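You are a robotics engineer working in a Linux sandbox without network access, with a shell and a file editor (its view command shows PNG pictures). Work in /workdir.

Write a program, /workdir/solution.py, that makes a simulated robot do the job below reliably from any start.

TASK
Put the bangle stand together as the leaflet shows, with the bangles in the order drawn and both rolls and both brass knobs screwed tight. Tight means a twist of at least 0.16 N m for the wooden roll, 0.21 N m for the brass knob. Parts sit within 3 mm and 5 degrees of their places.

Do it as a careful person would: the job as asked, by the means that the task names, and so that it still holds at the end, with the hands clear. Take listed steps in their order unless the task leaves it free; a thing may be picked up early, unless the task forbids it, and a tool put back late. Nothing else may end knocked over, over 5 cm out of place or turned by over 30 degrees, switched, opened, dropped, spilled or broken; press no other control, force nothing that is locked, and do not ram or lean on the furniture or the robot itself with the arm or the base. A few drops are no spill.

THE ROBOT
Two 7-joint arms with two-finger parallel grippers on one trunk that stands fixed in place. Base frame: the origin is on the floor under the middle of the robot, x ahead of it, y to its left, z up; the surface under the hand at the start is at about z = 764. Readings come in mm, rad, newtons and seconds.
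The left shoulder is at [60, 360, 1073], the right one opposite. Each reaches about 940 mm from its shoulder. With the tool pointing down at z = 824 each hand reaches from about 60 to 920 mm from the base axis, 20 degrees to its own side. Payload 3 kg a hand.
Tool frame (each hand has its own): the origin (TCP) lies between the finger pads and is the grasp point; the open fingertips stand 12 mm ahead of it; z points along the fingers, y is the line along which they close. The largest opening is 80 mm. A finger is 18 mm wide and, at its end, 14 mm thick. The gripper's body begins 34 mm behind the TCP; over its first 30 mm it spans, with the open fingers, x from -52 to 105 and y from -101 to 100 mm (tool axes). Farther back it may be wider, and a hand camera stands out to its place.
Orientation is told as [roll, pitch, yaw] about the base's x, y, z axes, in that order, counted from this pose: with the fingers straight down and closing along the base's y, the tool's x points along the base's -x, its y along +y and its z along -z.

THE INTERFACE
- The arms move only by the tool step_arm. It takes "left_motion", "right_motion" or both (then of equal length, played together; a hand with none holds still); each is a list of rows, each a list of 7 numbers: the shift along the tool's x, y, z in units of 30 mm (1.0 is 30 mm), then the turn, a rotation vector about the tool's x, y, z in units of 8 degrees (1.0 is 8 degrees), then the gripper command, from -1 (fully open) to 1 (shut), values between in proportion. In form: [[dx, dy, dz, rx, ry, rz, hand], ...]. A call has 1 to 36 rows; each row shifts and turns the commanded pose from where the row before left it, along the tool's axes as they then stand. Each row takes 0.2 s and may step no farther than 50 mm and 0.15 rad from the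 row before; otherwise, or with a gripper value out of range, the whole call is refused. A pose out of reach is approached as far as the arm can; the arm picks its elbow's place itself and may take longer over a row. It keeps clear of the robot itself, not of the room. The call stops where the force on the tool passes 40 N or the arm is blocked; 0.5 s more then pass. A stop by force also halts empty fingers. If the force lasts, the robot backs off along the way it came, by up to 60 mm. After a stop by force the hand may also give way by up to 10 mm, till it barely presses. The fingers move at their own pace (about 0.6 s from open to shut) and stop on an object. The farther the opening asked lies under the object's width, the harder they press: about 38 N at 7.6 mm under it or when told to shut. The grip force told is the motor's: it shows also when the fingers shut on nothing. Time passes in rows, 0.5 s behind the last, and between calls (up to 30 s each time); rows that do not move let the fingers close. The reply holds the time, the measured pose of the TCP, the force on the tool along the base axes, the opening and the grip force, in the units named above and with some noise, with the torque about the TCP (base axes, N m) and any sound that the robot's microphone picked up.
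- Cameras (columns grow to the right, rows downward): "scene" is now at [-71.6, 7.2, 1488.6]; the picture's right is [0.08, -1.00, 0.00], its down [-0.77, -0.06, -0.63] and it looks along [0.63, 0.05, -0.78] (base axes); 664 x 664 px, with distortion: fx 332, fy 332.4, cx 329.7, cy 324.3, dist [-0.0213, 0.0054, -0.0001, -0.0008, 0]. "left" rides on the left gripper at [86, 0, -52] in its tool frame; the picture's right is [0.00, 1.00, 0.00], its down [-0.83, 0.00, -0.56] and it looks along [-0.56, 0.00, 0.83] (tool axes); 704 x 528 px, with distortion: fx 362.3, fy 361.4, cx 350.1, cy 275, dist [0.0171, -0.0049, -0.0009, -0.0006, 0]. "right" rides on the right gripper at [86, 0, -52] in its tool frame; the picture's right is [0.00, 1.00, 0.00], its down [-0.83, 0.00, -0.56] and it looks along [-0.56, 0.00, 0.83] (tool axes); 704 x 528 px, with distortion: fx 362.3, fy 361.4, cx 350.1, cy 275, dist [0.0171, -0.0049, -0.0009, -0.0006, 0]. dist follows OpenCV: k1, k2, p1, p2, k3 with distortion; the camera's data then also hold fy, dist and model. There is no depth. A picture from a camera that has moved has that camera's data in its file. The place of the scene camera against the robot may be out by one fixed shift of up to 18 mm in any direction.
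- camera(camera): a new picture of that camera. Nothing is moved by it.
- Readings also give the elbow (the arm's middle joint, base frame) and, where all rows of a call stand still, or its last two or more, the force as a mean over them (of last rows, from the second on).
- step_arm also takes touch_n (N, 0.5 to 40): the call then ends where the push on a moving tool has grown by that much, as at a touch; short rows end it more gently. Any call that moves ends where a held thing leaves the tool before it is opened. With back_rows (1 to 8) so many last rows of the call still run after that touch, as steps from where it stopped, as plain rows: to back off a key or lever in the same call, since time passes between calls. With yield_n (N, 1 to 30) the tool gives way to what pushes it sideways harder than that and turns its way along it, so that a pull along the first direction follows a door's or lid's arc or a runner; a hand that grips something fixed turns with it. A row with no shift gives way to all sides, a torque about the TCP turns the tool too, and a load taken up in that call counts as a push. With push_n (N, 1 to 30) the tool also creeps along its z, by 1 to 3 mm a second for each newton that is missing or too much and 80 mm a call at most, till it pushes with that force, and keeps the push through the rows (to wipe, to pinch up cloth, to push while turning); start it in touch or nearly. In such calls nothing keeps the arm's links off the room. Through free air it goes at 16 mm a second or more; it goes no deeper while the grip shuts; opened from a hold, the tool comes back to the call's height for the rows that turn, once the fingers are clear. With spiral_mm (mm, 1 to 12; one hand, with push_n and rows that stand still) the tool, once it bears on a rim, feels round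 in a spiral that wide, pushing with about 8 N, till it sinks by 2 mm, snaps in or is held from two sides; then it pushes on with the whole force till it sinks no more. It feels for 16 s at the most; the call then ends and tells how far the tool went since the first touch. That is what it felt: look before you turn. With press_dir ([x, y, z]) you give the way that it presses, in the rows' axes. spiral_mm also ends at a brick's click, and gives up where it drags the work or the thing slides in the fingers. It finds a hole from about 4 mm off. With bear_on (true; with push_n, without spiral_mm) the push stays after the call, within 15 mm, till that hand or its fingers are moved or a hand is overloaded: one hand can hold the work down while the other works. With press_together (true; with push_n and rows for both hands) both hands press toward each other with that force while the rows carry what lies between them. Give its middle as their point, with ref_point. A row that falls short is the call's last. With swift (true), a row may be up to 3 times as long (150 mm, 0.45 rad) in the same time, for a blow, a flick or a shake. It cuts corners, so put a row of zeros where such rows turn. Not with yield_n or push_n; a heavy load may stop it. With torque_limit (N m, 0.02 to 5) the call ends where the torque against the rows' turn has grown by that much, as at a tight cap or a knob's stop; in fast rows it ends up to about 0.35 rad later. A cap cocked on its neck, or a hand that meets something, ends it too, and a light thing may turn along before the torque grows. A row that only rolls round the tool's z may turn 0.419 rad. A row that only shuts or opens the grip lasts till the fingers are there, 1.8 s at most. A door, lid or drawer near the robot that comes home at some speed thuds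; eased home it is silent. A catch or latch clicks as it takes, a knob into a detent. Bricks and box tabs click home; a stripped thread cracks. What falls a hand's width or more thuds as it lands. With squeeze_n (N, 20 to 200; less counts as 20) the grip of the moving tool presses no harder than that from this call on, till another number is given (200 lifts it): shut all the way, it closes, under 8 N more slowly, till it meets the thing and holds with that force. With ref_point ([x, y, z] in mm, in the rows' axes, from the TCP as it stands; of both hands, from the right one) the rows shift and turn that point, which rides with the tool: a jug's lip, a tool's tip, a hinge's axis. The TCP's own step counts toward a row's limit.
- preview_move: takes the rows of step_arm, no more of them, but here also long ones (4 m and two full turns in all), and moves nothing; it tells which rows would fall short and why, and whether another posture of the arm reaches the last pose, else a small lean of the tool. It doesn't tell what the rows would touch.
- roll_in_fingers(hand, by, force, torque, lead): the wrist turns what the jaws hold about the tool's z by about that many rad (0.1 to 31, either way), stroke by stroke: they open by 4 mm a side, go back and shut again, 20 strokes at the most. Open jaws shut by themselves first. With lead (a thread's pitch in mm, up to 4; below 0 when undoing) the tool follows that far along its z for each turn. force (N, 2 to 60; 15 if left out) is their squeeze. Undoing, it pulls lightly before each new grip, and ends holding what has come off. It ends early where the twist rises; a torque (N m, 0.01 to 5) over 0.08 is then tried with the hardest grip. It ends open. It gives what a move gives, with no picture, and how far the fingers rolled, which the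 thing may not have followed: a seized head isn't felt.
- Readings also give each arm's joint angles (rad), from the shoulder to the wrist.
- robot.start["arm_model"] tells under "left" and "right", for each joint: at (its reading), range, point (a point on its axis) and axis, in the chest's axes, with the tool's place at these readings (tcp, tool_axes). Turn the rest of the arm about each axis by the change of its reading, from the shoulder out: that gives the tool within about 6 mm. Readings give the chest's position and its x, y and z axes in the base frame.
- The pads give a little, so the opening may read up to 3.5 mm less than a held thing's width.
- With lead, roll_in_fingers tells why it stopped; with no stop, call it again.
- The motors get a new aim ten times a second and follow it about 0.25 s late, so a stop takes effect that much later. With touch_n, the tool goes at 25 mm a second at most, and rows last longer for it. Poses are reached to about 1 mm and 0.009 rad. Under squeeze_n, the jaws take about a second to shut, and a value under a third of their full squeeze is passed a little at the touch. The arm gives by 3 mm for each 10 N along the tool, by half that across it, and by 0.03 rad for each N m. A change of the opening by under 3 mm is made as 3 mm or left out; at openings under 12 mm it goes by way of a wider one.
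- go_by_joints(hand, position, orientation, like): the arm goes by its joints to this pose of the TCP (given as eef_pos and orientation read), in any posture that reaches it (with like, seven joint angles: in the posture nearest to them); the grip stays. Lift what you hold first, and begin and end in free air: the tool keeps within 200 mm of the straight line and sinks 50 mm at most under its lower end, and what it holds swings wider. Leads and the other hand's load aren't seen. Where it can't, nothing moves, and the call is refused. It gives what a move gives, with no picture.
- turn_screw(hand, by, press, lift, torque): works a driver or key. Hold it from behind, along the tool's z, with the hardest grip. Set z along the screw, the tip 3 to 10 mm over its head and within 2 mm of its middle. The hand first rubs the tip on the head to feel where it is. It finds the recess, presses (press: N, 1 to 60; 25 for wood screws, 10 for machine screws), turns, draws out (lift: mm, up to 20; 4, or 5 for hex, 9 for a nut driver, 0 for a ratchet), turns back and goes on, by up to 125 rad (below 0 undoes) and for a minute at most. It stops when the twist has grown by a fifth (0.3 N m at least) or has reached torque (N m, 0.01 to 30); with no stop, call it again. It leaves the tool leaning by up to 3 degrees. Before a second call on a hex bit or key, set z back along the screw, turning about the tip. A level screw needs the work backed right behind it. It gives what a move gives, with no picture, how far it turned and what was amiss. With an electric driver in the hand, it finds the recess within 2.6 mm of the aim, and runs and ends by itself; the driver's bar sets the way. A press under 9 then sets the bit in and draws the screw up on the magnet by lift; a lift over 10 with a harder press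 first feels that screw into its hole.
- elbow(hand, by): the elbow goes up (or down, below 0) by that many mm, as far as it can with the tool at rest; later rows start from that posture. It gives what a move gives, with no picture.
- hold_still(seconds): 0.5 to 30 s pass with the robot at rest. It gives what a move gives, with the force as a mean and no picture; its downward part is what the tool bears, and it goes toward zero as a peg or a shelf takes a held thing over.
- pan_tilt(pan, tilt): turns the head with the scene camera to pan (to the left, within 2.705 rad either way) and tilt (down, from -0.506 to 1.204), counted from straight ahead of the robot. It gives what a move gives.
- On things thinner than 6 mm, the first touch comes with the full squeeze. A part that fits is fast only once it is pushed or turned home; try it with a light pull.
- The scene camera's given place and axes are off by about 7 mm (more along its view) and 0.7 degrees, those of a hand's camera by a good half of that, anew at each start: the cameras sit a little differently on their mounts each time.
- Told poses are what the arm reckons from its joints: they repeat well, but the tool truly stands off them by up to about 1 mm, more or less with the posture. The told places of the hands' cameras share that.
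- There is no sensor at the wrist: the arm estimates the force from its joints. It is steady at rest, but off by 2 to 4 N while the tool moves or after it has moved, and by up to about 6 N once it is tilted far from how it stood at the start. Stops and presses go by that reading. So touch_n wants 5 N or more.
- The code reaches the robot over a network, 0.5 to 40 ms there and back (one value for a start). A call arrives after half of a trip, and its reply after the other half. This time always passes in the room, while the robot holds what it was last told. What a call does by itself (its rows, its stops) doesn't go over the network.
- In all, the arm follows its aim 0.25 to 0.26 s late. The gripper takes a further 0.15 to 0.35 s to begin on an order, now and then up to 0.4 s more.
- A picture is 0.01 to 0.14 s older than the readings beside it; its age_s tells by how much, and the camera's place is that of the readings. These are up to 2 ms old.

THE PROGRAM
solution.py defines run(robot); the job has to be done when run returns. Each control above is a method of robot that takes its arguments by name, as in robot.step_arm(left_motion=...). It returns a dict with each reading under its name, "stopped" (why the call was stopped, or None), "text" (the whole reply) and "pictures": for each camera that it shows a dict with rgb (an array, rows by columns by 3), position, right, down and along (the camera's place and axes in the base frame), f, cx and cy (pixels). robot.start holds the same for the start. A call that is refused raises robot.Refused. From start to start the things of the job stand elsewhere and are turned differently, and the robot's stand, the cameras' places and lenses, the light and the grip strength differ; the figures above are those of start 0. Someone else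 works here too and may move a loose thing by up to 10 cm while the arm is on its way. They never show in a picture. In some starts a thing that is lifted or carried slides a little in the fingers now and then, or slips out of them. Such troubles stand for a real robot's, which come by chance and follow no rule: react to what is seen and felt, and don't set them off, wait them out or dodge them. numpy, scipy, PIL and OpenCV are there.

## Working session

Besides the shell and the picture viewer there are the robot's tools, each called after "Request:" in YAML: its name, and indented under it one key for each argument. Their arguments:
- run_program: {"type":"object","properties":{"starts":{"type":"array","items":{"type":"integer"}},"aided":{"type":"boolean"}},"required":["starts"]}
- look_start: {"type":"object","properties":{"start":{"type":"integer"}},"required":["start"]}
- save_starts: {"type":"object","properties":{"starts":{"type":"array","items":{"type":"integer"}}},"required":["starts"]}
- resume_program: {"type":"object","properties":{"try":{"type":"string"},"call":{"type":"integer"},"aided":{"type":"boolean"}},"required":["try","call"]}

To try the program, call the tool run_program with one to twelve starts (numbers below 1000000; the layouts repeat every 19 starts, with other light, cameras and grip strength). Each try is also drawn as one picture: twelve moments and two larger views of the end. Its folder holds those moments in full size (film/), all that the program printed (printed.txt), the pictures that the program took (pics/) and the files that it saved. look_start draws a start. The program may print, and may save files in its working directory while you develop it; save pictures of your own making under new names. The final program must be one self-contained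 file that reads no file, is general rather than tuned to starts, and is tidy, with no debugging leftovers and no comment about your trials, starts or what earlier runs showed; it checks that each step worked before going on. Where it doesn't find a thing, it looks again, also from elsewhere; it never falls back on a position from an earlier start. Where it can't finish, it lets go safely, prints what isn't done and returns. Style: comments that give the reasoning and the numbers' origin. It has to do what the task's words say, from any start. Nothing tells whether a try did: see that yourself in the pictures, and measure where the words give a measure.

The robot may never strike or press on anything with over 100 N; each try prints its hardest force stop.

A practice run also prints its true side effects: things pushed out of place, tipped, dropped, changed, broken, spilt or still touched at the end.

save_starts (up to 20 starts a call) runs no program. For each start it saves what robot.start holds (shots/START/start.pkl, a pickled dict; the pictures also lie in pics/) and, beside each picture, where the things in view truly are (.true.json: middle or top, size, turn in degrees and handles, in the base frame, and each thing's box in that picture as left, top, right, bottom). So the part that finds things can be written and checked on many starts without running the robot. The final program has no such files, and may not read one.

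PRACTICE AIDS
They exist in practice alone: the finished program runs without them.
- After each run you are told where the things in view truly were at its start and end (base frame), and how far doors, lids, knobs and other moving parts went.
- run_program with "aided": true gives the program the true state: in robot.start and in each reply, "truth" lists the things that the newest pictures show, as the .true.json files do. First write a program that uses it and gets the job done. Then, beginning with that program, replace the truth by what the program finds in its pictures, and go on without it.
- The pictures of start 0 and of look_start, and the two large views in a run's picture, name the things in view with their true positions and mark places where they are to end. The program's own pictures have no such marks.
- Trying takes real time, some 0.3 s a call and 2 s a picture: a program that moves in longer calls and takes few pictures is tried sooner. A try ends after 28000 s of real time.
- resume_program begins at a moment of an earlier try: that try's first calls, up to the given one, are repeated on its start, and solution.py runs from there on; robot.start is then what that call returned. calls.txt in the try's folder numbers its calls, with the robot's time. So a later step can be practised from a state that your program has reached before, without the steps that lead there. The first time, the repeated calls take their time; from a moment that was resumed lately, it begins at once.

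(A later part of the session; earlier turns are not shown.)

```bash
cd /workdir/dev; cat z_dev.py; cat lg; cat rv.py off.py; ls ../runs | tail -8
```

```text
# ---- development hooks
import os, pickle, re, time, traceback, builtins
LOG=open('log.txt','w'); STATE=dict(truth=[],t=0,n=0,calls=0,t0=time.time())
def log(*a): builtins.print(f"[{STATE['calls']} {STATE['t']:.0f}]",*a,file=LOG,flush=True)
def print(*a): builtins.print(*a); log('PRINT',*a)
def r1(v,n=1): return np.round(np.array(v,float),n).tolist()
def truth_of(name,near):
    ts=[t for t in STATE['truth'] or [] if t['name'].endswith(name)]
    return min(ts,key=lambda t:np.linalg.norm(np.subtract(t['centre'],near))) if ts else None
def vs(name,shape,frame):
    c=apply(frame,shape.middle); t=truth_of(name,c)
    return f"{name}@{r1(c)} lean{lean(frame)/DEG:.1f}"+(f" err{r1(c-t['centre'])} tilt{t['tilt']} yaw{t['yaw']}" if t else '')
def tool_s(arm,T=None):
    T=arm.tool if T is None else T; sw,yaw,roll=arm.split(T); return f"{arm.name[0]}{r1(T[:3,3])} sw{r1(sw[:2]/DEG,0)} roll{roll:.2f}"
class Spy:
    def __init__(s,r): s.r=r; s.start=r.start; s.Refused=r.Refused
    def __getattr__(s,k):
        def f(**kw):
            t0=time.time(); rep=getattr(s.r,k)(**kw); STATE['calls']+=1
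            if rep.get('truth') is not None: STATE['truth']=rep['truth']
            STATE['t']=rep.get('time_s',STATE['t'])
            if k=='preview_move':
                if 'fall short' in rep['text']: log('  preview',rep['text'][:170])
            elif k=='step_arm':
                h='left' if 'left_motion' in kw else 'right'; o={a:b for a,b in kw.items() if 'motion' not in a}; rows=np.array(kw[h+'_motion'])
                extra=[l[:160] for l in rep['text'].split('\n') if not any(l.startswith(x) for x in ('left_','right_','chest','head','time_s','left joints','right joints','stopped'))]
                log('   .',h[0],len(rows),f"{time.time()-t0:.0f}s",o or '',rep[h+'_eef_pos'],'F',rep[h+'_wrist_force'],'Tz',rep[h+'_torque'][2],'g',rep[h+'_finger_gap'],rep[h+'_gripper_force'],'q',r1(rep[h+'_joint angles']),(rep['stopped'] or '')[:150],extra or '')
            return rep
        return f
def wrap(cls,name,before=None,after=None):
    f=getattr(cls,name)
    def g(*a,**k):
        if before: before(*a,**k)
        r=f(*a,**k)
        if after: after(r,*a,**k)
        return r
    setattr(cls,name,g)
_fit=fit
def fit(shape,guess,views,error,*a,**k):
    r=_fit(shape,guess,views,error,*a,**k)
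    if len(views)==1 and not STATE.get('quiet'):
        n=[n for n,s in SHAPES.items() if s is shape]
        n=n or ['base']*any(shape is stand_shape(i) for i in range(3)) or ['rolls']*(shape is stand_shape(2,False))
        if n: shape=SHAPES.get(n[0],shape); log(f"    fit {r[1]:.2f} moved{r1(apply(r[0],shape.middle)-apply(guess,shape.middle))} {mismatch(guess,r[0])[1]/DEG:.1f}deg",vs(n[0],shape,r[0]) if n[0]!='rolls' else 'rolls',f"hd{heading(r[0][:3,1])/DEG-90:.1f}" if n[0] in('base','rolls','bar') else '')
    return r
def saved(v,arm):
    STATE['n']+=1; log('  look',STATE['n'],tool_s(arm)); j=STATE['job']; r=j.room
    pickle.dump(dict(hand=v.hand,pic=v.lens,camera=v.camera,tool=v.tool,gap=v.gap,truth=STATE['truth'],held=arm.held and (arm.held.kind,arm.hold),hue=r.board_hue,clutter=np.float32(r.clutter),
        board=r.board and r.board.frame,leaflet=r.leaflet and r.leaflet.frame,base=r.base and r.base.frame,built=[(p.kind,p.name,p.frame) for p in r.built],loose=[(p.kind,p.name,p.frame) for p in r.loose]),open(f"v{STATE['n']:03}.pkl",'wb'))
wrap(Arm,'look',after=saved)
def took(ok,room,views):
    STATE['quiet']=False; log('SURVEY',ok,f"real {time.time()-STATE['t0']:.0f}",' | '.join(f"{p.name} {getattr(p,'score',0):.2f} {r1(p.middle,0)} L{lean(p.frame)/DEG:.0f}" for p in room.things()))
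wrap(Room,'take_in',before=lambda *a:STATE.update(quiet=True),after=took)
wrap(Job,'do',before=lambda j,s:log('STEP',s.name,s.where,f"real {time.time()-STATE['t0']:.0f}"),after=lambda r,j,s:log('DONE',' | '.join(vs(p.name,p.shape,p.frame) for p in (j.room.base,j.room.built[-1]))))
wrap(Job,'plan_direct',after=lambda r,j,p,s:log(' direct',p.name,r1(p.middle,0),r and tool_s(r.arm,r.grip.tool)))
wrap(Job,'plan_move',after=lambda r,j,p,s,st:log(' move',p.name,r1(p.middle,0),'upright' if st is UPRIGHT else 'lying',r and tool_s(r.arm,r.grip.tool),r and r.grip[2:4]))
wrap(Job,'set_down',after=lambda r,j,a,*_:log(' SETDOWN',tool_s(a),vs(j.room.loose[-1].name,j.room.loose[-1].shape,j.room.loose[-1].frame)))
wrap(Job,'see_held',after=lambda r,j,a,v:log('  held',r,'tcp',r1(inverse(a.hold)[:3,3]),f"tilt{180-lean(a.hold)/DEG:.1f}"))
wrap(Job,'come_down',after=lambda r,j,a,*_:log(' CAMEDOWN',f"{r[0]:.1f}",'xy',r1((a.tool-r[1])[:2,3]),vs(a.held.name,a.held.shape,a.tool@a.hold)))
wrap(Job,'see_on_stand',after=lambda r,j,a,s:log(' ONSTAND',s.name,r1(r[:3,3]),f"lean{lean(r)/DEG:.1f} screwed{j.screwed:.2f}"))
def resume(j):
    d,n,k=open('/workdir/dev/resume.txt').read().split(); r=j.room
    for i in range(1,int(n)+1):
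        e=pickle.load(open(f'/workdir/runs/{d}/v{i:03}.pkl','rb')); j.arms[e['hand']=='right'].mount=inverse(e['tool'])@e['camera']
    r.board_hue,r.clutter=e['hue'],e['clutter']; r.board,r.leaflet,r.base=[Part(x,e[x]) for x in('board','leaflet','base')]
    for l in('built','loose'):
        for kk,nn,f in e[l]:
            p=Part(kk,f); p.name=nn; getattr(r,l).append(p)
    for a in j.arms: a.opening=round(a.gap)
    st=steps_of_leaflet(); globals()['steps_of_leaflet']=lambda:st[int(k):]
    for p,s in zip(r.built,st): p.frame=r.base.frame@s.seat
def run(robot):
    j=STATE['job']=Job(Spy(robot))
    if robot.start['time_s']>1: resume(j)
    try: j.run()
    except Exception: log(traceback.format_exc()); raise
    log('END',f"real {time.time()-STATE['t0']:.0f}")
#!/bin/sh
# lg dir from to [grep -v pattern]  : compact log between call numbers
awk -v a=$2 -v b=$3 '{n=substr($1,2)+0} n>=a&&n<=b' /workdir/runs/$1/log.txt | grep -v -E "${4:-^XX}" | sed -E 's/ q \[[^]]*\]//; s/, /,/g; s/ +/ /g; s/stopped in row ([0-9]+) \([a-z ]*\): /STOP\1 /; s/the force on the tool changed by as much as was asked.*/touch/; s/ tilt0 / /; s/[{}'"'"']//g; s/ [0-9]+s / /' | cut -c1-${W:-170}
from off import *
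import cv2
g=load('a_geo','b_shapes','c_fit','d_see'); globals().update({k:v for k,v in g.items() if not k.startswith('__')})
def vload(d,n):
    e=pickle.load(open(f'/workdir/runs/{d}/v{n:03}.pkl','rb')); v=View(e['hand'],e['pic'],e['camera'],e['tool'],e['gap']); v.truth=e['truth']; v.e=e; return v
def roomof(v):
    e=v.e; r=Room(); r.board_hue=dict(e['hue']); r.clutter=e['clutter']
    for k in('board','leaflet','base'):
        if e[k] is not None: setattr(r,k,Part(k,e[k]))
    for l in('built','loose'):
        for k,n,f in e[l]:
            p=Part(k,f); p.name=n; getattr(r,l).append(p)
    return r
import sys,pickle,glob,os,time
import numpy as np
G={}
def load(*mods):
    src=''.join(open(f'/workdir/dev/{m}.py').read() for m in mods); exec(compile(src,'built','exec'),G); return G
R0=np.diag([-1.,1,-1])
def P(position,R):
    T=np.eye(4); T[:3,:3]=R; T[:3,3]=position; return T
from scipy.spatial.transform import Rotation as Rot
def campose(p): 
    u,_,vt=np.linalg.svd(np.array([p['right'],p['down'],p['along']]).T); return P(p['position'],u@vt)
def toolpose(r,h): return P(r[h+'_eef_pos'],Rot.from_euler('xyz',r[h+'_orientation']).as_matrix()@R0)
def truepose(t):
    n=t['name'].split()[-1]; c=np.array(t['centre']); yaw=np.radians(t['yaw']+90)
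    h=dict(base=16,bangle=7,bar=6,knob=10.5,roll=44.5,board=4.5)[n]
    z=t['foot_top_z'][0] if t['tilt']==0 else c[2]-h
    return n,P([c[0],c[1],z],Rot.from_rotvec([0,0,yaw]).as_matrix())
def draw(view,items,scale=1,others=()):
    import cv2
    im=cv2.resize(np.ascontiguousarray(view.lens['rgb'][:,:,::-1]),None,fx=scale,fy=scale,interpolation=cv2.INTER_CUBIC)
    for shape,fr in items:
        p,_=G['edges_seen'](shape,fr,view,list(others))
        for u in view.project(p): cv2.circle(im,tuple(np.int32(np.round(((u+.5)*scale-.5)*16))),12,(0,255,0),-1,cv2.LINE_AA,4)
    return im
def views(d,pat='*',cal=None):
    cal=cal or pickle.load(open('/workdir/dev/cal.pkl','rb'))
    for f in sorted(glob.glob(f'{d}/{pat}.pkl')):
        h=f[:-4].split('_')[-1]
        if h not in('left','right'): continue
        e=pickle.load(open(f,'rb')); tool=toolpose(e['last'],h)
        v=G['View'](h,e['pic'],tool@cal[d,h][1],tool,e['last'][h+'_finger_gap']); v.truth=e['truth']; v.name=f[-40:]; v.h=h
        yield v
def crop(v,im,c,half,scale):
    import cv2
    u=v.project(np.array(c,float))*scale; return cv2.getRectSubPix(im,(2*half,2*half),tuple(map(float,u)))[::-1,::-1]
def grid(ims,cols,out='/workdir/v/m.png'):
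    import cv2
    ims=list(ims)+[ims[0]*0]*(-len(ims)%cols); cv2.imwrite(out,np.vstack([np.hstack(ims[i:i+cols]) for i in range(0,len(ims),cols)]))
010_start95
010_start96
010_start97
010_start98
011_start23
011_start26
011_start28
011_start33
```

```bash
cd /workdir; ls runs/011_start23 | grep -v '^v' | head -20; cat runs/011_start23/printed.txt; grep -c . runs/011_start23/log.txt; grep -n 'STEP\|DONE' runs/011_start23/log.txt | cut -c1-200
```

```text
calls.txt
film
film.png
log.txt
pics
printed.txt
solution.py
The left roll took a twist of 0.60 N m.
The right roll took a twist of 0.53 N m.
The red bangle sits 2.6 mm off.
The blue bangle sits 3.2 mm off.
The yellow bangle sits 3.0 mm off.
Trying again, as the fingers did not get the green bangle.
The green bangle sits 3.5 mm off.
The left knob took a twist of 0.36 N m.
Trying again, as the right arm fell short of a pose.
Trying again, as the right arm fell short of a pose.
Trying again, as the right arm fell short of a pose.
Trying again, as the knob slipped out of the fingers.
Trying again, as the base is not in sight.
Trying again, as the right arm fell short of a pose.
Trying again, as the base is not in sight.
Not done: right knob
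1239
22:[20 29] STEP roll left real 125
166:[121 198] DONE base@[547.5, -33.0, 787.5] lean0.1 err[-0.5, -0.0, -1.5] tilt0 yaw-93.0 | roll@[550.7, 24.8, 836.1] lean0.1 err[-0.3, -0.2, -1.9] tilt0 yaw28.0
167:[121 198] STEP roll right real 671
350:[237 358] DONE base@[564.6, -25.1, 788.2] lean0.1 err[-0.4, 2.9, -0.8] tilt0 yaw-100.0 | roll@[554.8, -82.3, 836.7] lean0.1 err[-0.2, 2.7, -1.3] tilt0 yaw-154.0
351:[237 358] STEP red bangle left real 1220
402:[270 391] DONE base@[564.5, -29.3, 789.6] lean0.1 err[-0.5, -1.3, 0.6] tilt0 yaw-100.0 | red bangle@[574.4, 27.8, 800.5] lean0.1 err[-1.6, -2.2, 0.5] tilt0 yaw-115.0
403:[270 391] STEP blue bangle right real 1303
449:[295 418] DONE base@[564.5, -28.9, 788.8] lean0.3 err[-0.5, -0.9, -0.2] tilt0 yaw-100.0 | blue bangle@[554.5, -86.0, 800.0] lean0.3 err[1.5, 3.0, 0.0] tilt0 yaw-80.0
450:[295 418] STEP yellow bangle left real 1368
503:[327 452] DONE base@[563.3, -27.0, 788.0] lean0.2 err[-1.7, 1.0, -1.0] tilt0 yaw-100.0 | yellow bangle@[573.7, 30.1, 813.1] lean0.2 err[-3.3, 2.1, -0.9] tilt0 yaw-164.0
504:[327 452] STEP white bangle right real 1449
544:[354 481] DONE base@[565.4, -27.1, 788.3] lean0.1 err[0.4, 0.9, -0.7] tilt0 yaw-100.0 | white bangle@[553.7, -83.9, 813.2] lean0.1 err[-0.3, 3.1, -0.8] tilt0 yaw49.0
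545:[354 481] STEP green bangle left real 1515
581:[384 520] STEP green bangle left real 1604
627:[412 566] DONE base@[564.6, -28.7, 789.1] lean0.0 err[-0.4, -0.7, 0.1] tilt0 yaw-100.0 | green bangle@[574.6, 28.4, 828.1] lean0.0 err[-2.4, 0.4, 0.1] tilt0 yaw125.0
628:[412 566] STEP purple bangle right real 1703
672:[439 601] DONE base@[564.1, -28.0, 787.3] lean0.2 err[-0.9, 0.0, -1.7] tilt0 yaw-100.0 | purple bangle@[553.8, -85.0, 826.4] lean0.2 err[-1.2, -0.0, -1.6] tilt0 yaw-168.0
673:[439 601] STEP bar top real 1781
717:[467 634] DONE base@[564.5, -28.3, 787.8] lean0.2 err[-0.5, -0.3, -1.2] tilt0 yaw-100.0 | bar@[564.8, -28.4, 863.8] lean0.2 err[0.8, -0.4, -1.2] tilt0 yaw-100.0
718:[467 634] STEP knob left real 1854
924:[598 874] DONE base@[573.8, -28.2, 788.1] lean0.0 err[-1.2, -0.2, -0.9] tilt0 yaw-103.0 | knob@[586.9, 28.6, 880.7] lean0.0 err[-1.1, -0.4, -1.3] tilt0 yaw-43.0
925:[598 874] STEP knob right real 3117
1000:[654 945] STEP knob right real 3278
1062:[701 1018] STEP knob right real 3444
1127:[751 1092] STEP knob right real 3622
1182:[797 1176] STEP knob right real 3779
```

```bash
cd /workdir; awk '{n=substr($1,2)+0} n>=598&&n<=660' runs/011_start23/log.txt | grep -v 'fit ' | sed -E 's/, /,/g; s/ +/ /g; s/ [0-9]+s / /' | cut -c1-220 | head -70
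```

```text
[598 874] look 70 l[586.8,28.9,894.9] sw[0.0,-0.0] roll0.95
[598 874] ONSTAND knob [0.2,0.4,-0.7] lean0.0 screwed38.53
[598 874] PRINT The left knob took a twist of 0.36 N m.
[598 874] DONE base@[573.8,-28.2,788.1] lean0.0 err[-1.2,-0.2,-0.9] tilt0 yaw-103.0 | knob@[586.9,28.6,880.7] lean0.0 err[-1.1,-0.4,-1.3] tilt0 yaw-43.0
[598 874] STEP knob right real 3117
[599 876] . l 1 [586.9,29.1,918.9] F [-1.3,-0.7,-1.8] Tz -0.08 g 38.9 0.1 q [0.2,0.4,0.4,1.9,-0.2,0.8,0.3] 
[600 879] . l 13 [328.2,479.3,1080.8] F [-1.0,-2.9,-1.2] Tz -0.03 g 38.9 0.1 q [-0.3,-0.9,-0.1,2.8,-0.1,1.2,-0.4] 
[601 880] . l 1 [330.8,479.9,1080.0] F [-0.8,-2.9,-0.2] Tz -0.06 g 38.9 0.0 q [-0.3,-0.8,-0.1,2.8,-0.1,1.2,-0.4] 
[602 880] direct knob [655.0,-280.0,784.0] r[655.1,-280.0,788.5] sw[0.0,-0.0] roll-0.92
[603 880] . r 1 [330.2,-479.8,1079.7] F [1.1,-0.6,-1.1] Tz 0.3 g 39.1 0.0 q [-0.0,-0.9,-0.4,2.8,-0.3,1.3,-0.1] 
[604 883] . r 10 [655.9,-279.3,868.9] F [1.3,-0.1,0.6] Tz 0.22 g 39.1 0.1 q [0.3,0.4,-0.2,2.0,0.1,0.7,0.1] 
[605 884] . r 1 [655.5,-279.1,869.2] F [-0.6,1.0,-2.0] Tz 0.19 g 39.1 0.1 q [0.3,0.4,-0.2,2.0,0.1,0.7,0.0] 
[606 884] look 71 r[655.5,-279.1,869.2] sw[0.0,-0.0] roll-0.92
[607 884] direct knob [656.0,-281.0,783.0] r[656.4,-281.0,787.8] sw[0.0,-0.0] roll-0.91
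[608 885] . r 1 [657.4,-280.5,868.5] F [2.2,0.5,-0.3] Tz 0.19 g 39.1 0.0 q [0.3,0.4,-0.2,2.0,0.1,0.7,0.0] 
[609 890] . r 21 {'touch_n': 8} [657.7,-280.3,788.9] F [0.8,-0.5,-0.5] Tz 0.09 g 39.1 0.1 q [0.3,0.6,-0.1,2.0,0.2,0.5,0.0] 
[610 891] . r 1 [657.7,-280.4,788.8] F [0.8,-0.4,-0.6] Tz 0.08 g 27.3 36.9 q [0.3,0.6,-0.1,2.0,0.2,0.5,0.0] 
[611 892] . r 2 [657.6,-280.2,823.9] F [1.1,0.7,-1.7] Tz 0.23 g 27.3 36.6 q [0.3,0.5,-0.2,2.0,0.1,0.6,0.0] 
[612 894] . r 2 [656.8,-280.5,882.4] F [0.2,-0.2,-2.4] Tz 0.14 g 27.3 37.2 q [0.3,0.4,-0.2,2.0,0.1,0.7,0.1] 
[613 899] . r 26 [560.5,-84.8,916.3] F [-0.2,1.1,-0.4] Tz 0.39 g 27.0 37.0 q [0.1,0.3,0.4,2.1,-0.2,0.7,-2.9] 
[614 900] . r 1 [560.5,-84.5,916.6] F [-0.3,1.5,-1.0] Tz 0.31 g 27.0 37.3 q [0.1,0.3,0.4,2.1,-0.2,0.7,-2.9] 
[615 900] look 72 r[560.5,-84.5,916.6] sw[0.0,-0.0] roll2.23
[615 900] held True tcp [-0.7,-0.0,17.9] tilt3.5
[616 901] . r 1 [563.2,-84.4,920.4] F [1.5,2.0,-2.4] Tz 0.34 g 27.0 37.0 q [0.1,0.3,0.5,2.1,-0.2,0.8,-2.9] 
[617 902] . r 1 [563.2,-84.7,918.1] F [0.5,2.4,-0.6] Tz 0.41 g 27.0 37.1 q [0.1,0.3,0.5,2.1,-0.2,0.8,-2.9] 
[618 902] . r 1 [563.2,-84.7,918.3] F [0.7,2.4,-0.6] Tz 0.41 g 27.0 37.0 q [0.1,0.3,0.5,2.1,-0.2,0.8,-2.9] 
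[619 903] . r 1 [563.2,-84.7,918.2] F [0.7,2.4,-0.6] Tz 0.41 g 27.0 37.0 q [0.1,0.3,0.5,2.1,-0.2,0.8,-2.9] 
[620 903] look 73 r[563.2,-84.7,918.2] sw[-1.0,2.0] roll2.25
[620 903] held True tcp [-0.8,-0.0,17.9] tilt3.5
[621 904] . r 1 [562.7,-84.5,904.7] F [0.3,1.0,-1.7] Tz 0.15 g 27.0 36.9 q [0.1,0.3,0.4,2.1,-0.2,0.7,-2.9] 
[622 905] . r 1 [562.8,-84.7,903.7] F [2.2,0.6,-2.4] Tz 0.22 g 27.0 37.0 q [0.1,0.3,0.4,2.1,-0.2,0.7,-2.9] 
[623 906] . r 1 [562.5,-85.0,904.3] F [0.9,1.5,-1.2] Tz 0.06 g 27.0 36.7 q [0.1,0.3,0.4,2.1,-0.2,0.7,-2.9] 
[623 906] PRINT Trying again,as the right arm fell short of a pose.
[624 906] . r 1 [562.6,-84.9,904.3] F [0.9,1.6,-1.3] Tz 0.06 g 27.0 36.7 q [0.1,0.3,0.4,2.1,-0.2,0.7,-2.9] 
[625 906] look 74 r[562.6,-84.9,904.3] sw[-0.0,0.0] roll2.24
[625 906] held True tcp [-0.5,-0.1,17.7] tilt4.3
[627 908] . r 1 [562.6,-85.1,915.4] F [1.3,0.1,-1.6] Tz 0.05 g 27.0 37.0 q [0.1,0.3,0.4,2.1,-0.2,0.8,-2.9] 
[628 912] . r 16 [519.9,-226.7,915.9] F [-1.1,0.9,-1.1] Tz 0.21 g 27.0 36.5 q [0.0,0.0,0.2,2.5,0.1,0.6,-1.2] 
[629 913] . r 4 [520.2,-226.1,820.6] F [0.0,0.4,-1.4] Tz 0.22 g 27.0 37.1 q [0.1,0.3,0.2,2.5,0.0,0.3,-1.1] 
[630 914] . r 1 [520.0,-226.3,820.7] F [0.0,0.3,-1.5] Tz 0.22 g 27.0 37.0 q [0.1,0.3,0.2,2.5,0.0,0.3,-1.1] 
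[631 914] look 75 r[520.0,-226.3,820.7] sw[4.0,-1.0] roll0.37
[631 914] held True tcp [0.0,0.0,17.1] tilt2.6
[632 915] . r 1 [520.0,-226.0,820.5] F [1.6,0.7,-0.1] Tz 0.34 g 27.0 37.0 q [0.1,0.3,0.2,2.5,-0.0,0.4,-1.1] 
[633 918] . r 9 {'touch_n': 8} [520.4,-225.6,789.5] F [0.9,0.3,-1.7] Tz 0.26 g 27.0 37.3 q [0.2,0.4,0.1,2.5,0.0,0.3,-1.1] stopped in row 9 (right hand): the force on the tool changed by as much as was asked; the commande
[634 918] . r 1 [520.4,-225.6,789.5] F [1.0,0.3,-1.9] Tz 0.26 g 38.9 0.1 q [0.2,0.4,0.1,2.5,0.0,0.3,-1.1] 
[635 919] . r 2 [519.7,-226.0,869.0] F [-0.1,0.8,-1.9] Tz -0.01 g 38.9 0.1 q [0.1,0.2,0.2,2.5,0.0,0.5,-1.1] 
[635 919] SETDOWN r[519.7,-226.0,869.0] sw[3.0,-1.0] roll0.33 knob@[520.4,-225.6,783.6] lean0.0 err[0.4,0.4,0.6] tilt0 yaw-18.0
[636 922] . r 10 [329.8,-479.7,1080.6] F [-1.0,0.8,-0.7] Tz -0.07 g 38.9 0.0 q [-0.4,-0.8,-0.0,2.8,-0.0,1.2,-0.4] 
[637 924] . l 1 [330.7,480.0,1080.0] F [1.2,-1.9,0.3] Tz -0.24 g 80.0 0.1 q [-0.3,-0.8,-0.1,2.8,-0.1,1.2,-0.4] 
[638 926] . l 10 [555.0,114.0,1078.9] F [0.3,-1.7,-1.7] Tz -0.17 g 80.0 0.1 q [0.1,0.4,0.4,1.5,0.1,1.8,0.5] 
[639 927] . l 1 [555.3,113.9,1078.7] F [2.1,-2.0,-2.0] Tz -0.2 g 80.0 0.1 q [0.1,0.4,0.4,1.5,0.1,1.8,0.5] 
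[640 927] look 76 l[555.3,113.9,1078.7] sw[0.0,34.0] roll0.93
[641 928] . l 4 [705.4,69.5,1077.4] F [-0.1,-1.6,-1.6] Tz -0.04 g 80.0 0.0 q [0.2,0.8,0.3,0.9,-0.1,1.7,0.5] 
[642 929] . l 1 [704.1,68.9,1080.1] F [-0.1,-1.1,-0.3] Tz -0.01 g 80.0 0.1 q [0.2,0.7,0.3,1.0,-0.1,1.7,0.5] 
[643 930] . l 1 [704.4,68.7,1081.0] F [1.1,-1.5,-1.0] Tz -0.05 g 80.0 0.0 q [0.2,0.7,0.3,1.0,-0.1,1.7,0.5] 
[644 930] look 77 l[704.4,68.7,1081.0] sw[-0.0,12.0] roll1.11
[645 933] . l 13 [329.1,477.8,1079.5] F [-1.0,-1.3,-1.5] Tz -0.11 g 80.0 0.1 q [-0.3,-0.9,-0.1,2.8,-0.1,1.2,-0.3] 
[646 934] . l 1 [330.3,481.6,1079.8] F [1.0,-2.4,-0.1] Tz -0.12 g 80.0 0.0 q [-0.3,-0.8,-0.1,2.8,-0.1,1.2,-0.3] 
[647 935] . r 1 [330.1,-479.4,1080.8] F [0.9,0.8,0.2] Tz 0.16 g 79.5 0.0 q [-0.4,-0.8,-0.0,2.8,-0.0,1.2,-0.4] 
[648 938] . r 9 [553.6,-176.5,1079.9] F [1.6,-0.2,-0.3] Tz -0.01 g 79.5 0.0 q [-0.1,0.3,0.4,1.6,0.1,1.8,0.4] 
[649 940] . r 1 [553.8,-175.4,1080.0] F [2.7,0.2,-0.8] Tz 0.03 g 79.5 0.2 q [-0.1,0.3,0.4,1.6,0.1,1.8,0.4] 
[650 940] look 78 r[553.8,-175.4,1080.0] sw[-1.0,34.0] roll-0.90
[651 941] . r 4 [703.9,-130.8,1079.4] F [0.5,-0.2,-1.3] Tz -0.15 g 79.5 0.0 q [0.1,0.6,0.4,1.1,-0.1,1.6,0.4] 
[652 942] . r 1 [703.9,-130.6,1079.6] F [-0.3,0.9,-1.5] Tz -0.08 g 79.5 0.1 q [0.1,0.6,0.4,1.2,-0.1,1.6,0.4] 
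[653 942] look 79 r[703.9,-130.6,1079.6] sw[-0.0,12.0] roll-1.05
[654 945] . r 12 [330.0,-480.3,1080.2] F [3.0,1.0,-0.7] Tz 0.07 g 79.5 0.1 q [-0.4,-0.8,-0.1,2.8,-0.0,1.2,-0.4] 
[654 945] SURVEY True real 3278 leaflet 0.48 [845.0,51.0,897.0] L0 | base 0.00 [573.0,-29.0,783.0] L0 | roll 0.50 [587.0,28.0,826.0] L0 | roll 0.50 [560.0,-87.0,826.0] L0 | red bangle 0.69 [587.0,28.0,800.0] L0 | blue ba
[654 945] STEP knob right real 3278
[655 945] direct knob [519.0,-228.0,784.0] r[518.6,-228.0,788.5] sw[-0.0,0.0] roll-0.79
[656 958] . r 1 [330.0,-480.3,1080.4] F [0.0,0.2,-0.1] Tz 0.1 g 39.7 0.1 q [-0.4,-0.8,-0.1,2.8,-0.0,1.2,-0.4] 
```

View /workdir/runs/011_start23/film.png

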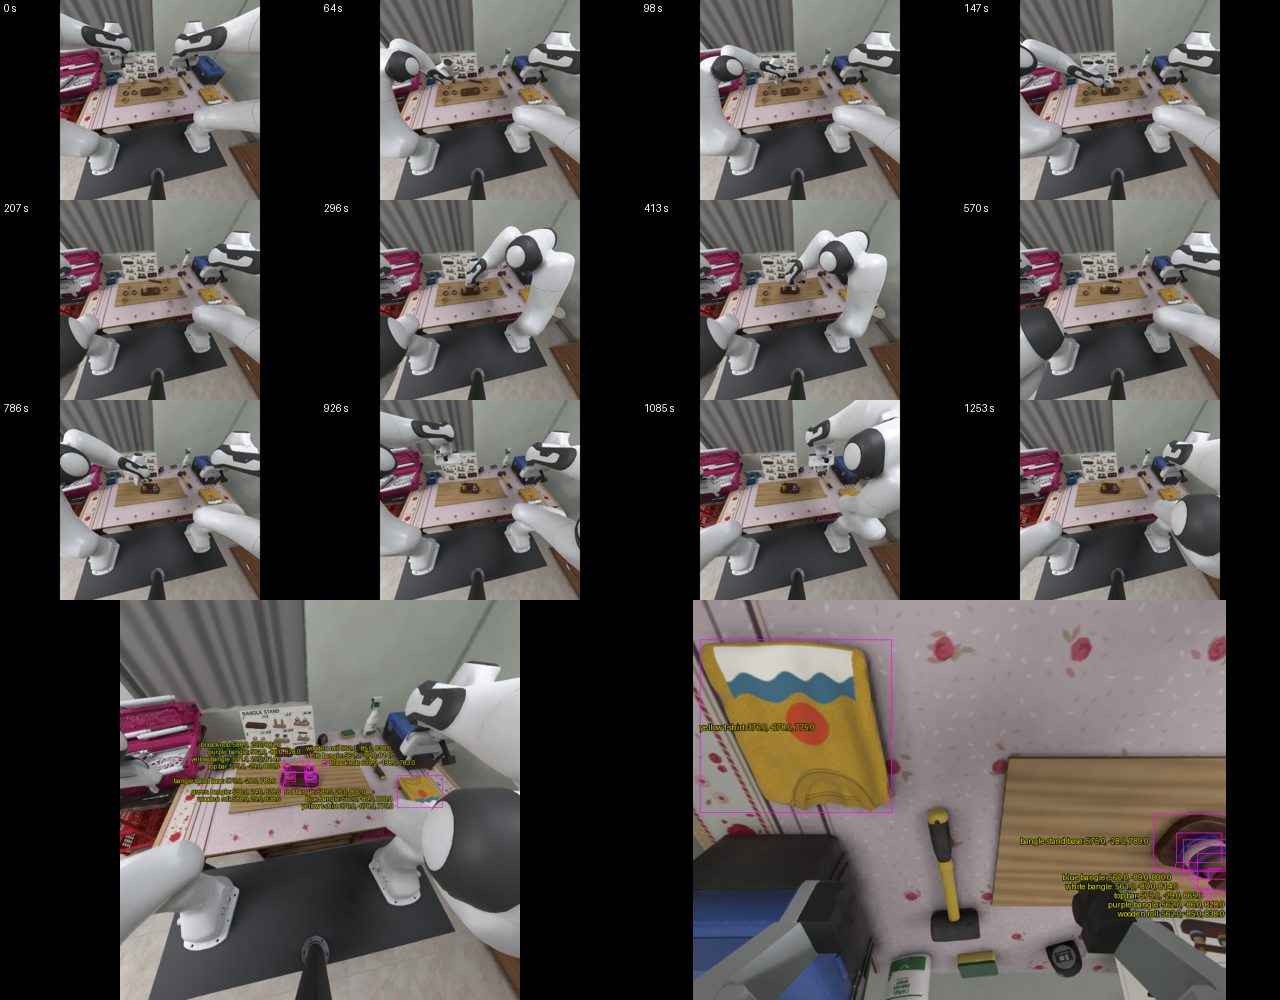

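```bash
cd /workdir; grep -n -E '^ *(61[3-9]|62[0-8])\b' runs/011_start23/calls.txt | cut -c1-420; head -3 runs/011_start23/calls.txt | cut -c1-300
```

```text
613:613 899.2 s step_arm
614:614 899.9 s step_arm
615:615 899.9 s camera
616:616 901.1 s step_arm
617:617 901.8 s step_arm
618:618 902.5 s step_arm
619:619 903.2 s step_arm
620:620 903.3 s camera
621:621 904.3 s step_arm
622:622 905.0 s step_arm
623:623 905.7 s step_arm
624:624 906.4 s step_arm
625:625 906.4 s camera
626:626 907.3 s preview_move
627:627 908.2 s step_arm
628:628 911.9 s step_arm
1 1.3 s step_arm
2 2.0 s step_arm
3 4.5 s step_arm
```

```bash
cd /workdir; for x in "011_start33 694 703" "011_start26 715 727"; do set -- $x; awk -v a=$2 -v b=$3 '{n=substr($1,2)+0} n>=a&&n<=b' runs/$1/log.txt | grep -v 'fit ' | sed -E 's/, /,/g; s/ +/ /g; s/ [0-9]+s / /' | cut -c1-180; echo; done
```

```text
[694 1004] look 82 r[609.9,-44.0,916.6] sw[0.0,0.0] roll2.17
[694 1004] held True tcp [0.4,0.1,15.7] tilt2.7
[695 1005] . r 1 [611.0,-45.2,916.5] F [-0.3,-0.6,-0.5] Tz 0.18 g 27.3 36.7 q [-0.4,0.8,1.1,1.8,-0.9,1.1,-2.4] 
[696 1005] . r 1 [610.9,-44.0,916.9] F [-0.4,-0.6,-0.6] Tz 0.23 g 27.3 36.0 q [-0.4,0.8,1.1,1.8,-0.9,1.1,-2.4] 
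[697 1006] . r 1 [610.8,-44.3,916.9] F [-0.2,-0.6,-0.6] Tz 0.04 g 27.3 35.8 q [-0.4,0.8,1.1,1.8,-0.9,1.1,-2.4] 
[698 1007] . r 1 [610.8,-44.0,916.6] F [0.0,-0.5,-0.9] Tz 0.11 g 27.3 36.3 q [-0.4,0.8,1.1,1.8,-0.9,1.1,-2.4] 
[699 1007] look 83 r[610.8,-44.0,916.6] sw[-0.0,0.0] roll2.17
[699 1007] held True tcp [0.2,0.1,15.9] tilt2.8
[700 1008] . r 1 [611.1,-43.8,917.8] F [0.1,-0.9,-0.6] Tz 0.08 g 27.3 35.7 q [-0.4,0.8,1.1,1.8,-0.9,1.1,-2.4] 
[701 1009] . r 1 [611.2,-45.1,919.0] F [-0.2,-1.4,-0.5] Tz 0.13 g 27.3 35.6 q [-0.4,0.8,1.1,1.8,-0.9,1.1,-2.4] 
[702 1009] . r 1 [611.9,-44.5,917.8] F [0.1,-1.8,-0.5] Tz 0.07 g 27.3 35.8 q [-0.4,0.8,1.1,1.8,-0.9,1.1,-2.4] 
[702 1009] PRINT Trying again,as the right arm fell short of a pose.
[703 1010] . r 1 [611.9,-44.5,917.9] F [0.0,-1.7,-0.4] Tz 0.07 g 27.3 36.3 q [-0.4,0.8,1.1,1.8,-0.9,1.1,-2.4] 

[715 1012] . r 1 [605.3,-76.3,902.6] F [2.7,-1.4,-1.1] Tz 0.05 g 31.1 38.4 q [0.3,0.4,0.2,1.9,-0.2,0.9,-0.9] 
[716 1013] . r 1 [604.8,-74.8,902.2] F [-0.3,-1.8,-2.0] Tz 0.21 g 31.1 37.9 q [0.3,0.4,0.3,1.9,-0.2,0.9,-0.9] 
[717 1014] . r 8 {'touch_n': 8} [605.1,-74.7,898.3] F [1.3,0.5,1.3] Tz 0.13 g 31.1 38.2 q [0.3,0.5,0.3,1.9,-0.2,0.8,-0.9] stopped in row 4 (right hand): the force on the tool chang
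[717 1014] CAMEDOWN 23.0 xy [-0.1,1.0] bar@[604.9,-74.5,887.4] lean2.3 err[-0.1,0.5,-1.6] tilt1 yaw90.0
[718 1015] . r 1 [604.6,-75.0,916.6] F [0.9,-1.4,0.9] Tz 0.09 g 31.1 38.6 q [0.3,0.4,0.3,1.9,-0.2,0.9,-0.9] 
[719 1016] . r 1 [604.4,-75.9,916.4] F [1.4,-0.9,-0.5] Tz 0.08 g 31.1 37.5 q [0.3,0.4,0.3,1.9,-0.2,0.9,-0.9] 
[720 1016] . r 1 [605.2,-76.2,916.4] F [0.7,-2.1,-2.4] Tz 0.14 g 31.1 38.5 q [0.3,0.4,0.3,1.9,-0.2,0.9,-0.9] 
[721 1017] . r 1 [605.4,-75.0,916.1] F [1.0,-1.6,-2.1] Tz 0.09 g 31.1 37.7 q [0.3,0.4,0.3,1.9,-0.2,0.9,-0.9] 
[722 1018] . r 1 [605.5,-74.9,916.2] F [1.0,-1.6,-2.2] Tz 0.09 g 31.1 38.2 q [0.3,0.4,0.3,1.9,-0.2,0.9,-0.9] 
[723 1018] look 97 r[605.5,-74.9,916.2] sw[-4.0,2.0] roll0.23
[723 1018] held True tcp [0.1,-0.3,16.7] tilt3.5
[724 1019] . r 1 [605.8,-75.5,902.4] F [0.2,-3.4,-1.5] Tz 0.09 g 31.1 38.0 q [0.3,0.5,0.2,1.9,-0.2,0.9,-0.9] 
[725 1020] . r 1 [605.6,-75.4,902.2] F [0.3,-2.9,-1.7] Tz 0.08 g 31.1 38.3 q [0.3,0.5,0.2,1.9,-0.2,0.9,-0.9] 
[726 1020] . r 1 [604.5,-75.3,902.0] F [0.6,-1.4,-2.0] Tz 0.06 g 31.1 37.8 q [0.3,0.5,0.2,1.9,-0.2,0.9,-0.9] 
[726 1020] PRINT Trying again,as the right arm fell short of a pose.
[727 1021] . r 1 [604.6,-75.3,902.1] F [0.7,-1.4,-2.0] Tz 0.06 g 31.1 37.9 q [0.3,0.5,0.2,1.9,-0.2,0.9,-0.9] 
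```

```bash
cd /workdir; W=150 dev/lg 011_start23 505 598 'fit [0-9.]+ moved.* (knob|rolls)' | grep -v '^\[[0-9 ]*\] look' | sed -E 's/fit ([0-9.]+) moved[^ ]* [0-9.]*deg/fit \1/' | head -120
```

```text
[505 686] . l 1 [573.0,28.1,901.2] F [-0.6,-1.9,-2.2] Tz -0.2 g 39.1 0.0 
[506 689] . l 11 [573.9,27.8,901.8] F [1.6,-1.5,-1.2] Tz -0.05 g 39.1 0.1 
[507 689] . l 1 [573.8,27.7,901.8] F [1.1,-1.8,-0.5] Tz -0.05 g 39.1 0.1 
[508 689] fit 0.73 base@[564.5,-28.9,788.2] lean0.2 err[-0.5,-0.9,-0.8] yaw-100.0 hd-10.2
[508 689] fit 0.64 base@[564.5,-28.9,788.3] lean0.2 err[-0.5,-0.9,-0.7] yaw-100.0 hd-10.2
[508 689] ONSTAND knob [0.6,1.5,4.2] lean0.0 screwed8.92
[509 691] . l 1 [575.1,28.8,890.5] F [-0.5,-0.2,-0.4] Tz -0.12 g 39.1 0.0 
[510 692] . l 1 [575.1,30.0,890.3] F [0.2,1.5,-1.0] Tz -0.07 g 27.3 37.0 
[511 695] . l 11 push_n: 15,torque_limit: 0.3 [574.0,29.0,888.2] F [-5.9,0.6,14.5] Tz -0.17 g 27.3 37.0 
[512 697] . l 1 [574.0,29.2,888.2] F [0.6,-0.3,0.8] Tz -0.24 g 39.1 0.0 
[513 698] . l 1 [575.3,29.7,893.9] F [0.0,0.2,-1.5] Tz -0.08 g 39.1 0.0 
[514 698] . l 1 [573.7,29.6,900.4] F [0.7,1.0,-1.2] Tz -0.2 g 39.1 0.1 
[515 701] . l 11 [573.3,29.2,900.4] F [0.3,-0.7,-1.1] Tz -0.16 g 39.1 0.1 
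[516 702] . l 1 [573.4,29.4,900.3] F [0.4,-1.2,-0.2] Tz -0.14 g 39.1 0.1 
[517 702] fit 0.71 base@[564.8,-28.2,788.1] lean0.2 err[-0.2,-0.2,-0.9] yaw-100.0 hd-10.4
[517 702] fit 0.64 base@[564.8,-28.3,788.3] lean0.2 err[-0.2,-0.3,-0.7] yaw-100.0 hd-10.4
[517 702] ONSTAND knob [0.5,0.9,3.7] lean0.2 screwed13.31
[518 703] . l 1 [575.5,30.0,890.0] F [0.1,-0.4,0.1] Tz -0.25 g 39.1 0.1 
[519 704] . l 1 [575.5,30.1,889.5] F [1.1,-1.2,-1.6] Tz -0.17 g 26.4 37.2 
[520 708] . l 11 push_n: 15,torque_limit: 0.3 [575.3,29.2,887.5] F [-5.0,0.4,16.7] Tz 0.01 g 26.1 37.1 
[521 710] . l 1 [575.4,29.3,887.6] F [-1.1,-1.8,0.4] Tz 0.0 g 39.1 0.2 
[522 710] . l 1 [575.6,30.2,893.2] F [0.7,-1.7,-1.9] Tz -0.09 g 39.1 0.0 
[523 711] . l 1 [575.6,29.0,899.7] F [0.1,-1.2,-1.8] Tz -0.2 g 39.1 0.1 
[524 714] . l 11 [575.3,29.7,898.8] F [0.8,-1.1,-0.1] Tz -0.24 g 39.1 0.1 
[525 714] . l 1 [575.3,29.4,899.5] F [-0.9,-1.0,-0.8] Tz -0.17 g 39.1 0.0 
[526 714] fit 0.69 base@[565.7,-28.0,788.2] lean0.2 err[-0.3,0.0,-0.8] yaw-101.0 hd-10.6
[526 714] fit 0.63 base@[565.6,-28.0,788.1] lean0.2 err[-0.4,0.0,-0.9] yaw-101.0 hd-10.7
[526 714] ONSTAND knob [0.6,1.1,2.7] lean0.0 screwed17.67
[527 716] . l 1 [576.7,30.0,888.4] F [-0.2,-0.7,0.7] Tz -0.08 g 39.1 0.1 
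[528 717] . l 1 [576.7,29.9,888.5] F [-0.3,-0.7,0.6] Tz -0.07 g 27.0 36.6 
[529 720] . l 11 push_n: 15,torque_limit: 0.3 [576.1,29.2,886.6] F [-3.2,1.1,12.4] Tz 0.07 g 26.7 37.2 
[530 722] . l 1 [576.0,29.1,886.6] F [-0.5,-1.5,-0.1] Tz -0.14 g 38.6 0.1 
[531 722] . l 1 [576.0,29.7,892.2] F [2.2,-1.0,-1.6] Tz -0.06 g 38.6 0.1 
[532 723] . l 1 [576.0,29.9,898.8] F [0.1,0.0,-1.6] Tz -0.2 g 38.6 0.0 
[533 726] . l 11 [576.8,29.8,898.8] F [1.2,-0.7,-0.4] Tz -0.13 g 38.6 0.1 
[534 727] . l 1 [576.8,29.7,898.7] F [-0.1,-1.1,-0.5] Tz -0.14 g 38.6 0.0 
[535 727] fit 0.70 base@[564.6,-32.3,788.1] lean0.2 err[-0.4,-0.3,-0.9] yaw-101.0 hd-10.6
[535 727] fit 0.69 base@[564.6,-32.1,788.0] lean0.2 err[-0.4,-0.1,-1.0] yaw-101.0 hd-10.7
[535 727] ONSTAND knob [0.6,1.1,1.5] lean0.0 screwed22.07
[536 728] . l 1 [575.6,26.4,888.2] F [-1.0,-1.9,1.3] Tz -0.01 g 38.6 0.1 
[537 729] . l 1 [575.6,26.3,888.2] F [-0.8,-1.5,1.1] Tz -0.02 g 27.0 36.5 
[538 731] . l 6 push_n: 15,torque_limit: 0.3 [574.7,23.9,886.1] F [-3.8,-1.4,16.3] Tz -0.17 g 26.7 37.0 
[539 742] . l 36 push_n: 18,torque_limit: 0.3 [575.5,24.8,885.8] F [-6.1,2.8,19.8] Tz -0.16 g 26.4 36.4 
[540 746] . l 14 push_n: 18,torque_limit: 0.3 [576.4,25.2,885.7] F [-4.1,2.2,17.5] Tz -0.14 g 26.4 37.6 
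[541 748] . l 1 [576.4,25.3,886.0] F [-1.1,-1.1,-0.5] Tz -0.16 g 39.4 0.1 
[542 748] . l 1 [576.3,26.2,888.9] F [-0.8,-1.6,-1.5] Tz -0.2 g 39.4 0.0 
[543 749] . l 1 [575.9,25.6,897.4] F [-0.2,-1.0,-1.5] Tz -0.25 g 39.4 0.0 
[544 752] . l 11 [575.7,25.1,897.5] F [0.3,-0.9,0.0] Tz -0.25 g 39.4 0.1 
[545 752] . l 1 [575.7,25.2,897.5] F [1.6,-0.4,-0.6] Tz -0.33 g 39.4 0.1 
[546 752] fit 0.63 base@[567.8,-27.5,788.3] lean0.2 err[-0.2,-0.5,-0.7] yaw-101.0 hd-11.3
[546 752] fit 0.56 base@[567.8,-27.5,788.3] lean0.2 err[-0.2,-0.5,-0.7] yaw-101.0 hd-11.3
[546 752] ONSTAND knob [0.7,1.0,0.9] lean0.0 screwed26.47
[547 754] . l 1 [578.7,31.0,886.4] F [-0.4,-0.8,-1.0] Tz -0.02 g 39.4 0.1 
[548 755] . l 1 [578.7,30.9,887.6] F [-0.9,-1.2,-0.5] Tz -0.01 g 26.7 37.5 
[549 763] . l 36 push_n: 18,torque_limit: 0.3 [579.9,30.0,885.6] F [-4.9,5.4,17.5] Tz -0.16 g 26.4 37.1 
[550 772] . l 36 push_n: 18,torque_limit: 0.3 [579.9,29.3,885.1] F [-2.5,1.9,16.7] Tz -0.07 g 26.4 37.0 
[551 780] . l 36 push_n: 18,torque_limit: 0.3 [579.9,29.5,884.7] F [-2.8,0.9,18.4] Tz -0.04 g 26.4 36.8 
[552 782] . l 1 [579.8,29.6,884.8] F [-0.8,-1.8,-0.9] Tz -0.16 g 39.4 0.1 
[553 782] . l 1 [579.1,30.7,888.6] F [-0.2,-0.2,-1.8] Tz -0.05 g 39.4 0.1 
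[554 783] . l 1 [579.8,29.4,897.1] F [-1.7,-0.3,-1.9] Tz -0.2 g 39.4 0.0 
[555 786] . l 11 [579.7,29.3,897.6] F [0.0,-3.0,0.8] Tz -0.24 g 39.4 0.1 
[556 786] . l 1 [580.0,29.6,897.5] F [1.2,-0.5,-0.1] Tz -0.14 g 39.4 0.1 
[557 786] fit 0.69 base@[568.8,-29.4,787.9] lean0.2 err[-0.2,0.6,-1.1] yaw-101.0 hd-11.4
[557 786] fit 0.62 base@[568.8,-29.7,788.2] lean0.2 err[-0.2,0.3,-0.8] yaw-101.0 hd-11.3
[557 786] ONSTAND knob [0.2,-0.5,0.7] lean0.0 screwed30.67
[558 788] . l 1 [579.6,26.9,887.2] F [0.4,0.7,0.4] Tz -0.02 g 39.4 0.2 
[559 789] . l 1 [579.5,27.0,886.7] F [-1.3,0.3,-1.0] Tz -0.04 g 26.7 37.0 
[560 797] . l 36 push_n: 18,torque_limit: 0.3 [580.7,27.2,884.8] F [-3.7,4.5,17.6] Tz -0.19 g 26.1 36.1 
[561 806] . l 36 push_n: 18,torque_limit: 0.3 [581.3,26.8,884.5] F [0.4,4.0,18.8] Tz -0.05 g 26.1 36.4 
[562 813] . l 36 push_n: 18,torque_limit: 0.3 [581.5,25.7,884.0] F [0.5,0.6,18.4] Tz 0.04 g 26.1 36.6 
[563 815] . l 1 [581.4,25.8,884.1] F [0.0,-0.6,-0.6] Tz -0.09 g 39.1 0.0 
[564 816] . l 1 [579.9,27.3,887.4] F [-0.7,0.4,-2.0] Tz -0.22 g 39.1 0.1 
[565 817] . l 1 [581.1,25.6,896.4] F [-0.7,0.6,-1.5] Tz -0.14 g 39.1 0.0 
[566 819] . l 11 [580.9,26.0,896.8] F [0.4,0.7,-1.7] Tz -0.08 g 39.1 0.0 
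[567 820] . l 1 [580.9,25.8,896.7] F [0.2,-1.7,-1.2] Tz -0.09 g 39.1 0.1 
[568 820] fit 0.65 base@[570.7,-25.7,788.3] lean0.2 err[0.7,0.3,-0.7] yaw-101.0 hd-11.4
[568 820] fit 0.57 base@[570.7,-25.7,788.3] lean0.2 err[0.7,0.3,-0.7] yaw-101.0 hd-11.4
[568 820] ONSTAND knob [-0.1,-0.6,-0.3] lean0.0 screwed34.86
[569 822] . l 1 [580.7,30.8,886.5] F [0.6,-2.8,-0.6] Tz -0.14 g 39.1 0.1 
[570 823] . l 1 [580.6,30.8,886.6] F [0.1,-1.8,-0.2] Tz -0.11 g 27.0 36.6 
[571 832] . l 36 push_n: 18,torque_limit: 0.3 [582.1,31.3,883.9] F [-5.3,6.8,17.8] Tz -0.25 g 26.4 37.0 
[572 840] . l 36 push_n: 18,torque_limit: 0.3 [583.2,31.2,883.7] F [-0.1,1.6,1.5] Tz 0.04 g 26.4 37.2 STOP22 the torque grew by the amount asked; the 
[573 841] . l 4 push_n: 20 [583.7,31.1,883.6] F [-6.4,4.5,19.4] Tz -0.09 g 26.4 36.9 
[574 842] . l 4 push_n: 20 [583.8,31.3,883.5] F [-4.9,5.3,19.3] Tz -0.2 g 26.4 37.0 
[575 844] . l 4 push_n: 20 [584.0,31.1,883.5] F [-6.8,4.2,19.9] Tz -0.03 g 26.4 36.8 
[576 845] . l 4 push_n: 20 [584.2,31.0,883.4] F [-5.8,4.9,20.3] Tz -0.03 g 26.4 36.8 
[577 846] . l 4 push_n: 20 [584.3,30.9,883.4] F [-3.3,2.2,19.5] Tz -0.16 g 26.4 36.5 
[578 848] . l 1 [584.1,31.0,883.4] F [0.7,-1.6,0.6] Tz -0.16 g 39.4 0.1 
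[579 850] . l 4 [584.2,31.0,883.6] F [0.7,-1.7,0.6] Tz -0.16 g 39.4 0.1 
[580 850] . l 1 [583.1,30.9,886.9] F [0.5,-0.8,-1.4] Tz -0.15 g 39.4 0.1 
[581 851] . l 1 [584.4,31.2,896.0] F [0.9,-0.9,-1.1] Tz -0.16 g 39.4 0.2 
[582 853] . l 6 [584.4,31.4,895.6] F [-1.0,-1.5,1.3] Tz -0.04 g 39.4 0.1 
[583 854] . l 1 [584.4,31.3,895.8] F [-0.9,-1.4,0.3] Tz -0.04 g 39.4 0.0 
[584 854] fit 0.64 base@[572.8,-27.8,788.5] lean0.2 err[-0.2,-0.8,-0.5] yaw-102.0 hd-12.1
[584 854] fit 0.60 base@[572.8,-27.5,788.2] lean0.2 err[-0.2,-0.5,-0.8] yaw-102.0 hd-12.2
[584 854] ONSTAND knob [-0.1,-0.5,-0.8] lean0.0 screwed37.29
[585 855] . l 1 [584.6,28.7,886.6] F [-1.3,-1.4,2.0] Tz -0.04 g 39.4 0.0 
[586 856] . l 1 [584.6,28.6,886.6] F [-1.4,-1.3,2.1] Tz -0.04 g 26.7 36.4 
[587 863] . l 36 push_n: 18,torque_limit: 0.3 [585.3,29.7,883.9] F [-1.4,0.1,1.3] Tz -0.11 g 26.1 35.5 STOP28 the torque grew by the amount asked; the
[588 864] . l 4 push_n: 20 [586.6,29.4,883.8] F [-4.5,2.8,19.9] Tz 0.14 g 25.8 35.3 
[589 865] . l 4 push_n: 20 [586.9,29.3,883.8] F [-5.7,2.1,20.9] Tz 0.09 g 25.8 34.9 
[590 866] . l 4 push_n: 20 [587.3,29.2,883.8] F [-2.8,2.5,19.2] Tz 0.05 g 25.8 34.7 
[591 868] . l 4 push_n: 20 [587.4,29.1,883.8] F [-1.0,2.9,20.2] Tz 0.22 g 25.8 35.2 
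[592 869] . l 4 push_n: 20 [587.8,28.6,883.6] F [-2.8,3.0,20.2] Tz 0.33 g 26.1 36.1 
[593 871] . l 1 [587.6,28.7,883.7] F [-0.7,-0.4,-0.7] Tz -0.02 g 38.9 0.1 
[594 872] . l 4 [587.6,28.7,883.7] F [-0.6,-0.3,-0.6] Tz -0.03 g 38.9 0.2 
[595 873] . l 1 [586.1,29.2,885.9] F [-0.7,-0.9,-2.4] Tz -0.11 g 38.9 0.1 
[596 874] . l 1 [586.8,28.9,894.7] F [-0.6,-0.8,-1.3] Tz -0.03 g 38.9 0.1 
[597 874] . l 1 [586.8,28.9,894.9] F [-0.6,-1.0,-1.2] Tz -0.05 g 38.9 0.2 
[598 874] fit 0.61 base@[574.0,-28.5,787.9] lean0.1 err[-1.0,-0.5,-1.1] yaw-103.0 hd-13.2
[598 874] fit 0.58 base@[573.9,-28.6,788.3] lean0.1 err[-1.1,-0.6,-0.7] yaw-103.0 hd-13.2
[598 874] ONSTAND knob [0.2,0.4,-0.7] lean0.0 screwed38.53
[598 874] PRINT The left knob took a twist of 0.36 N m.
[598 874] DONE base@[573.8,-28.2,788.1] lean0.0 err[-1.2,-0.2,-0.9] yaw-103.0 | knob@[586.9,28.6,880.7] lean0.0 err[-1.1,-0.4,-1.3] tilt0 yaw-43.0
[598 874] STEP knob right real 3117
```

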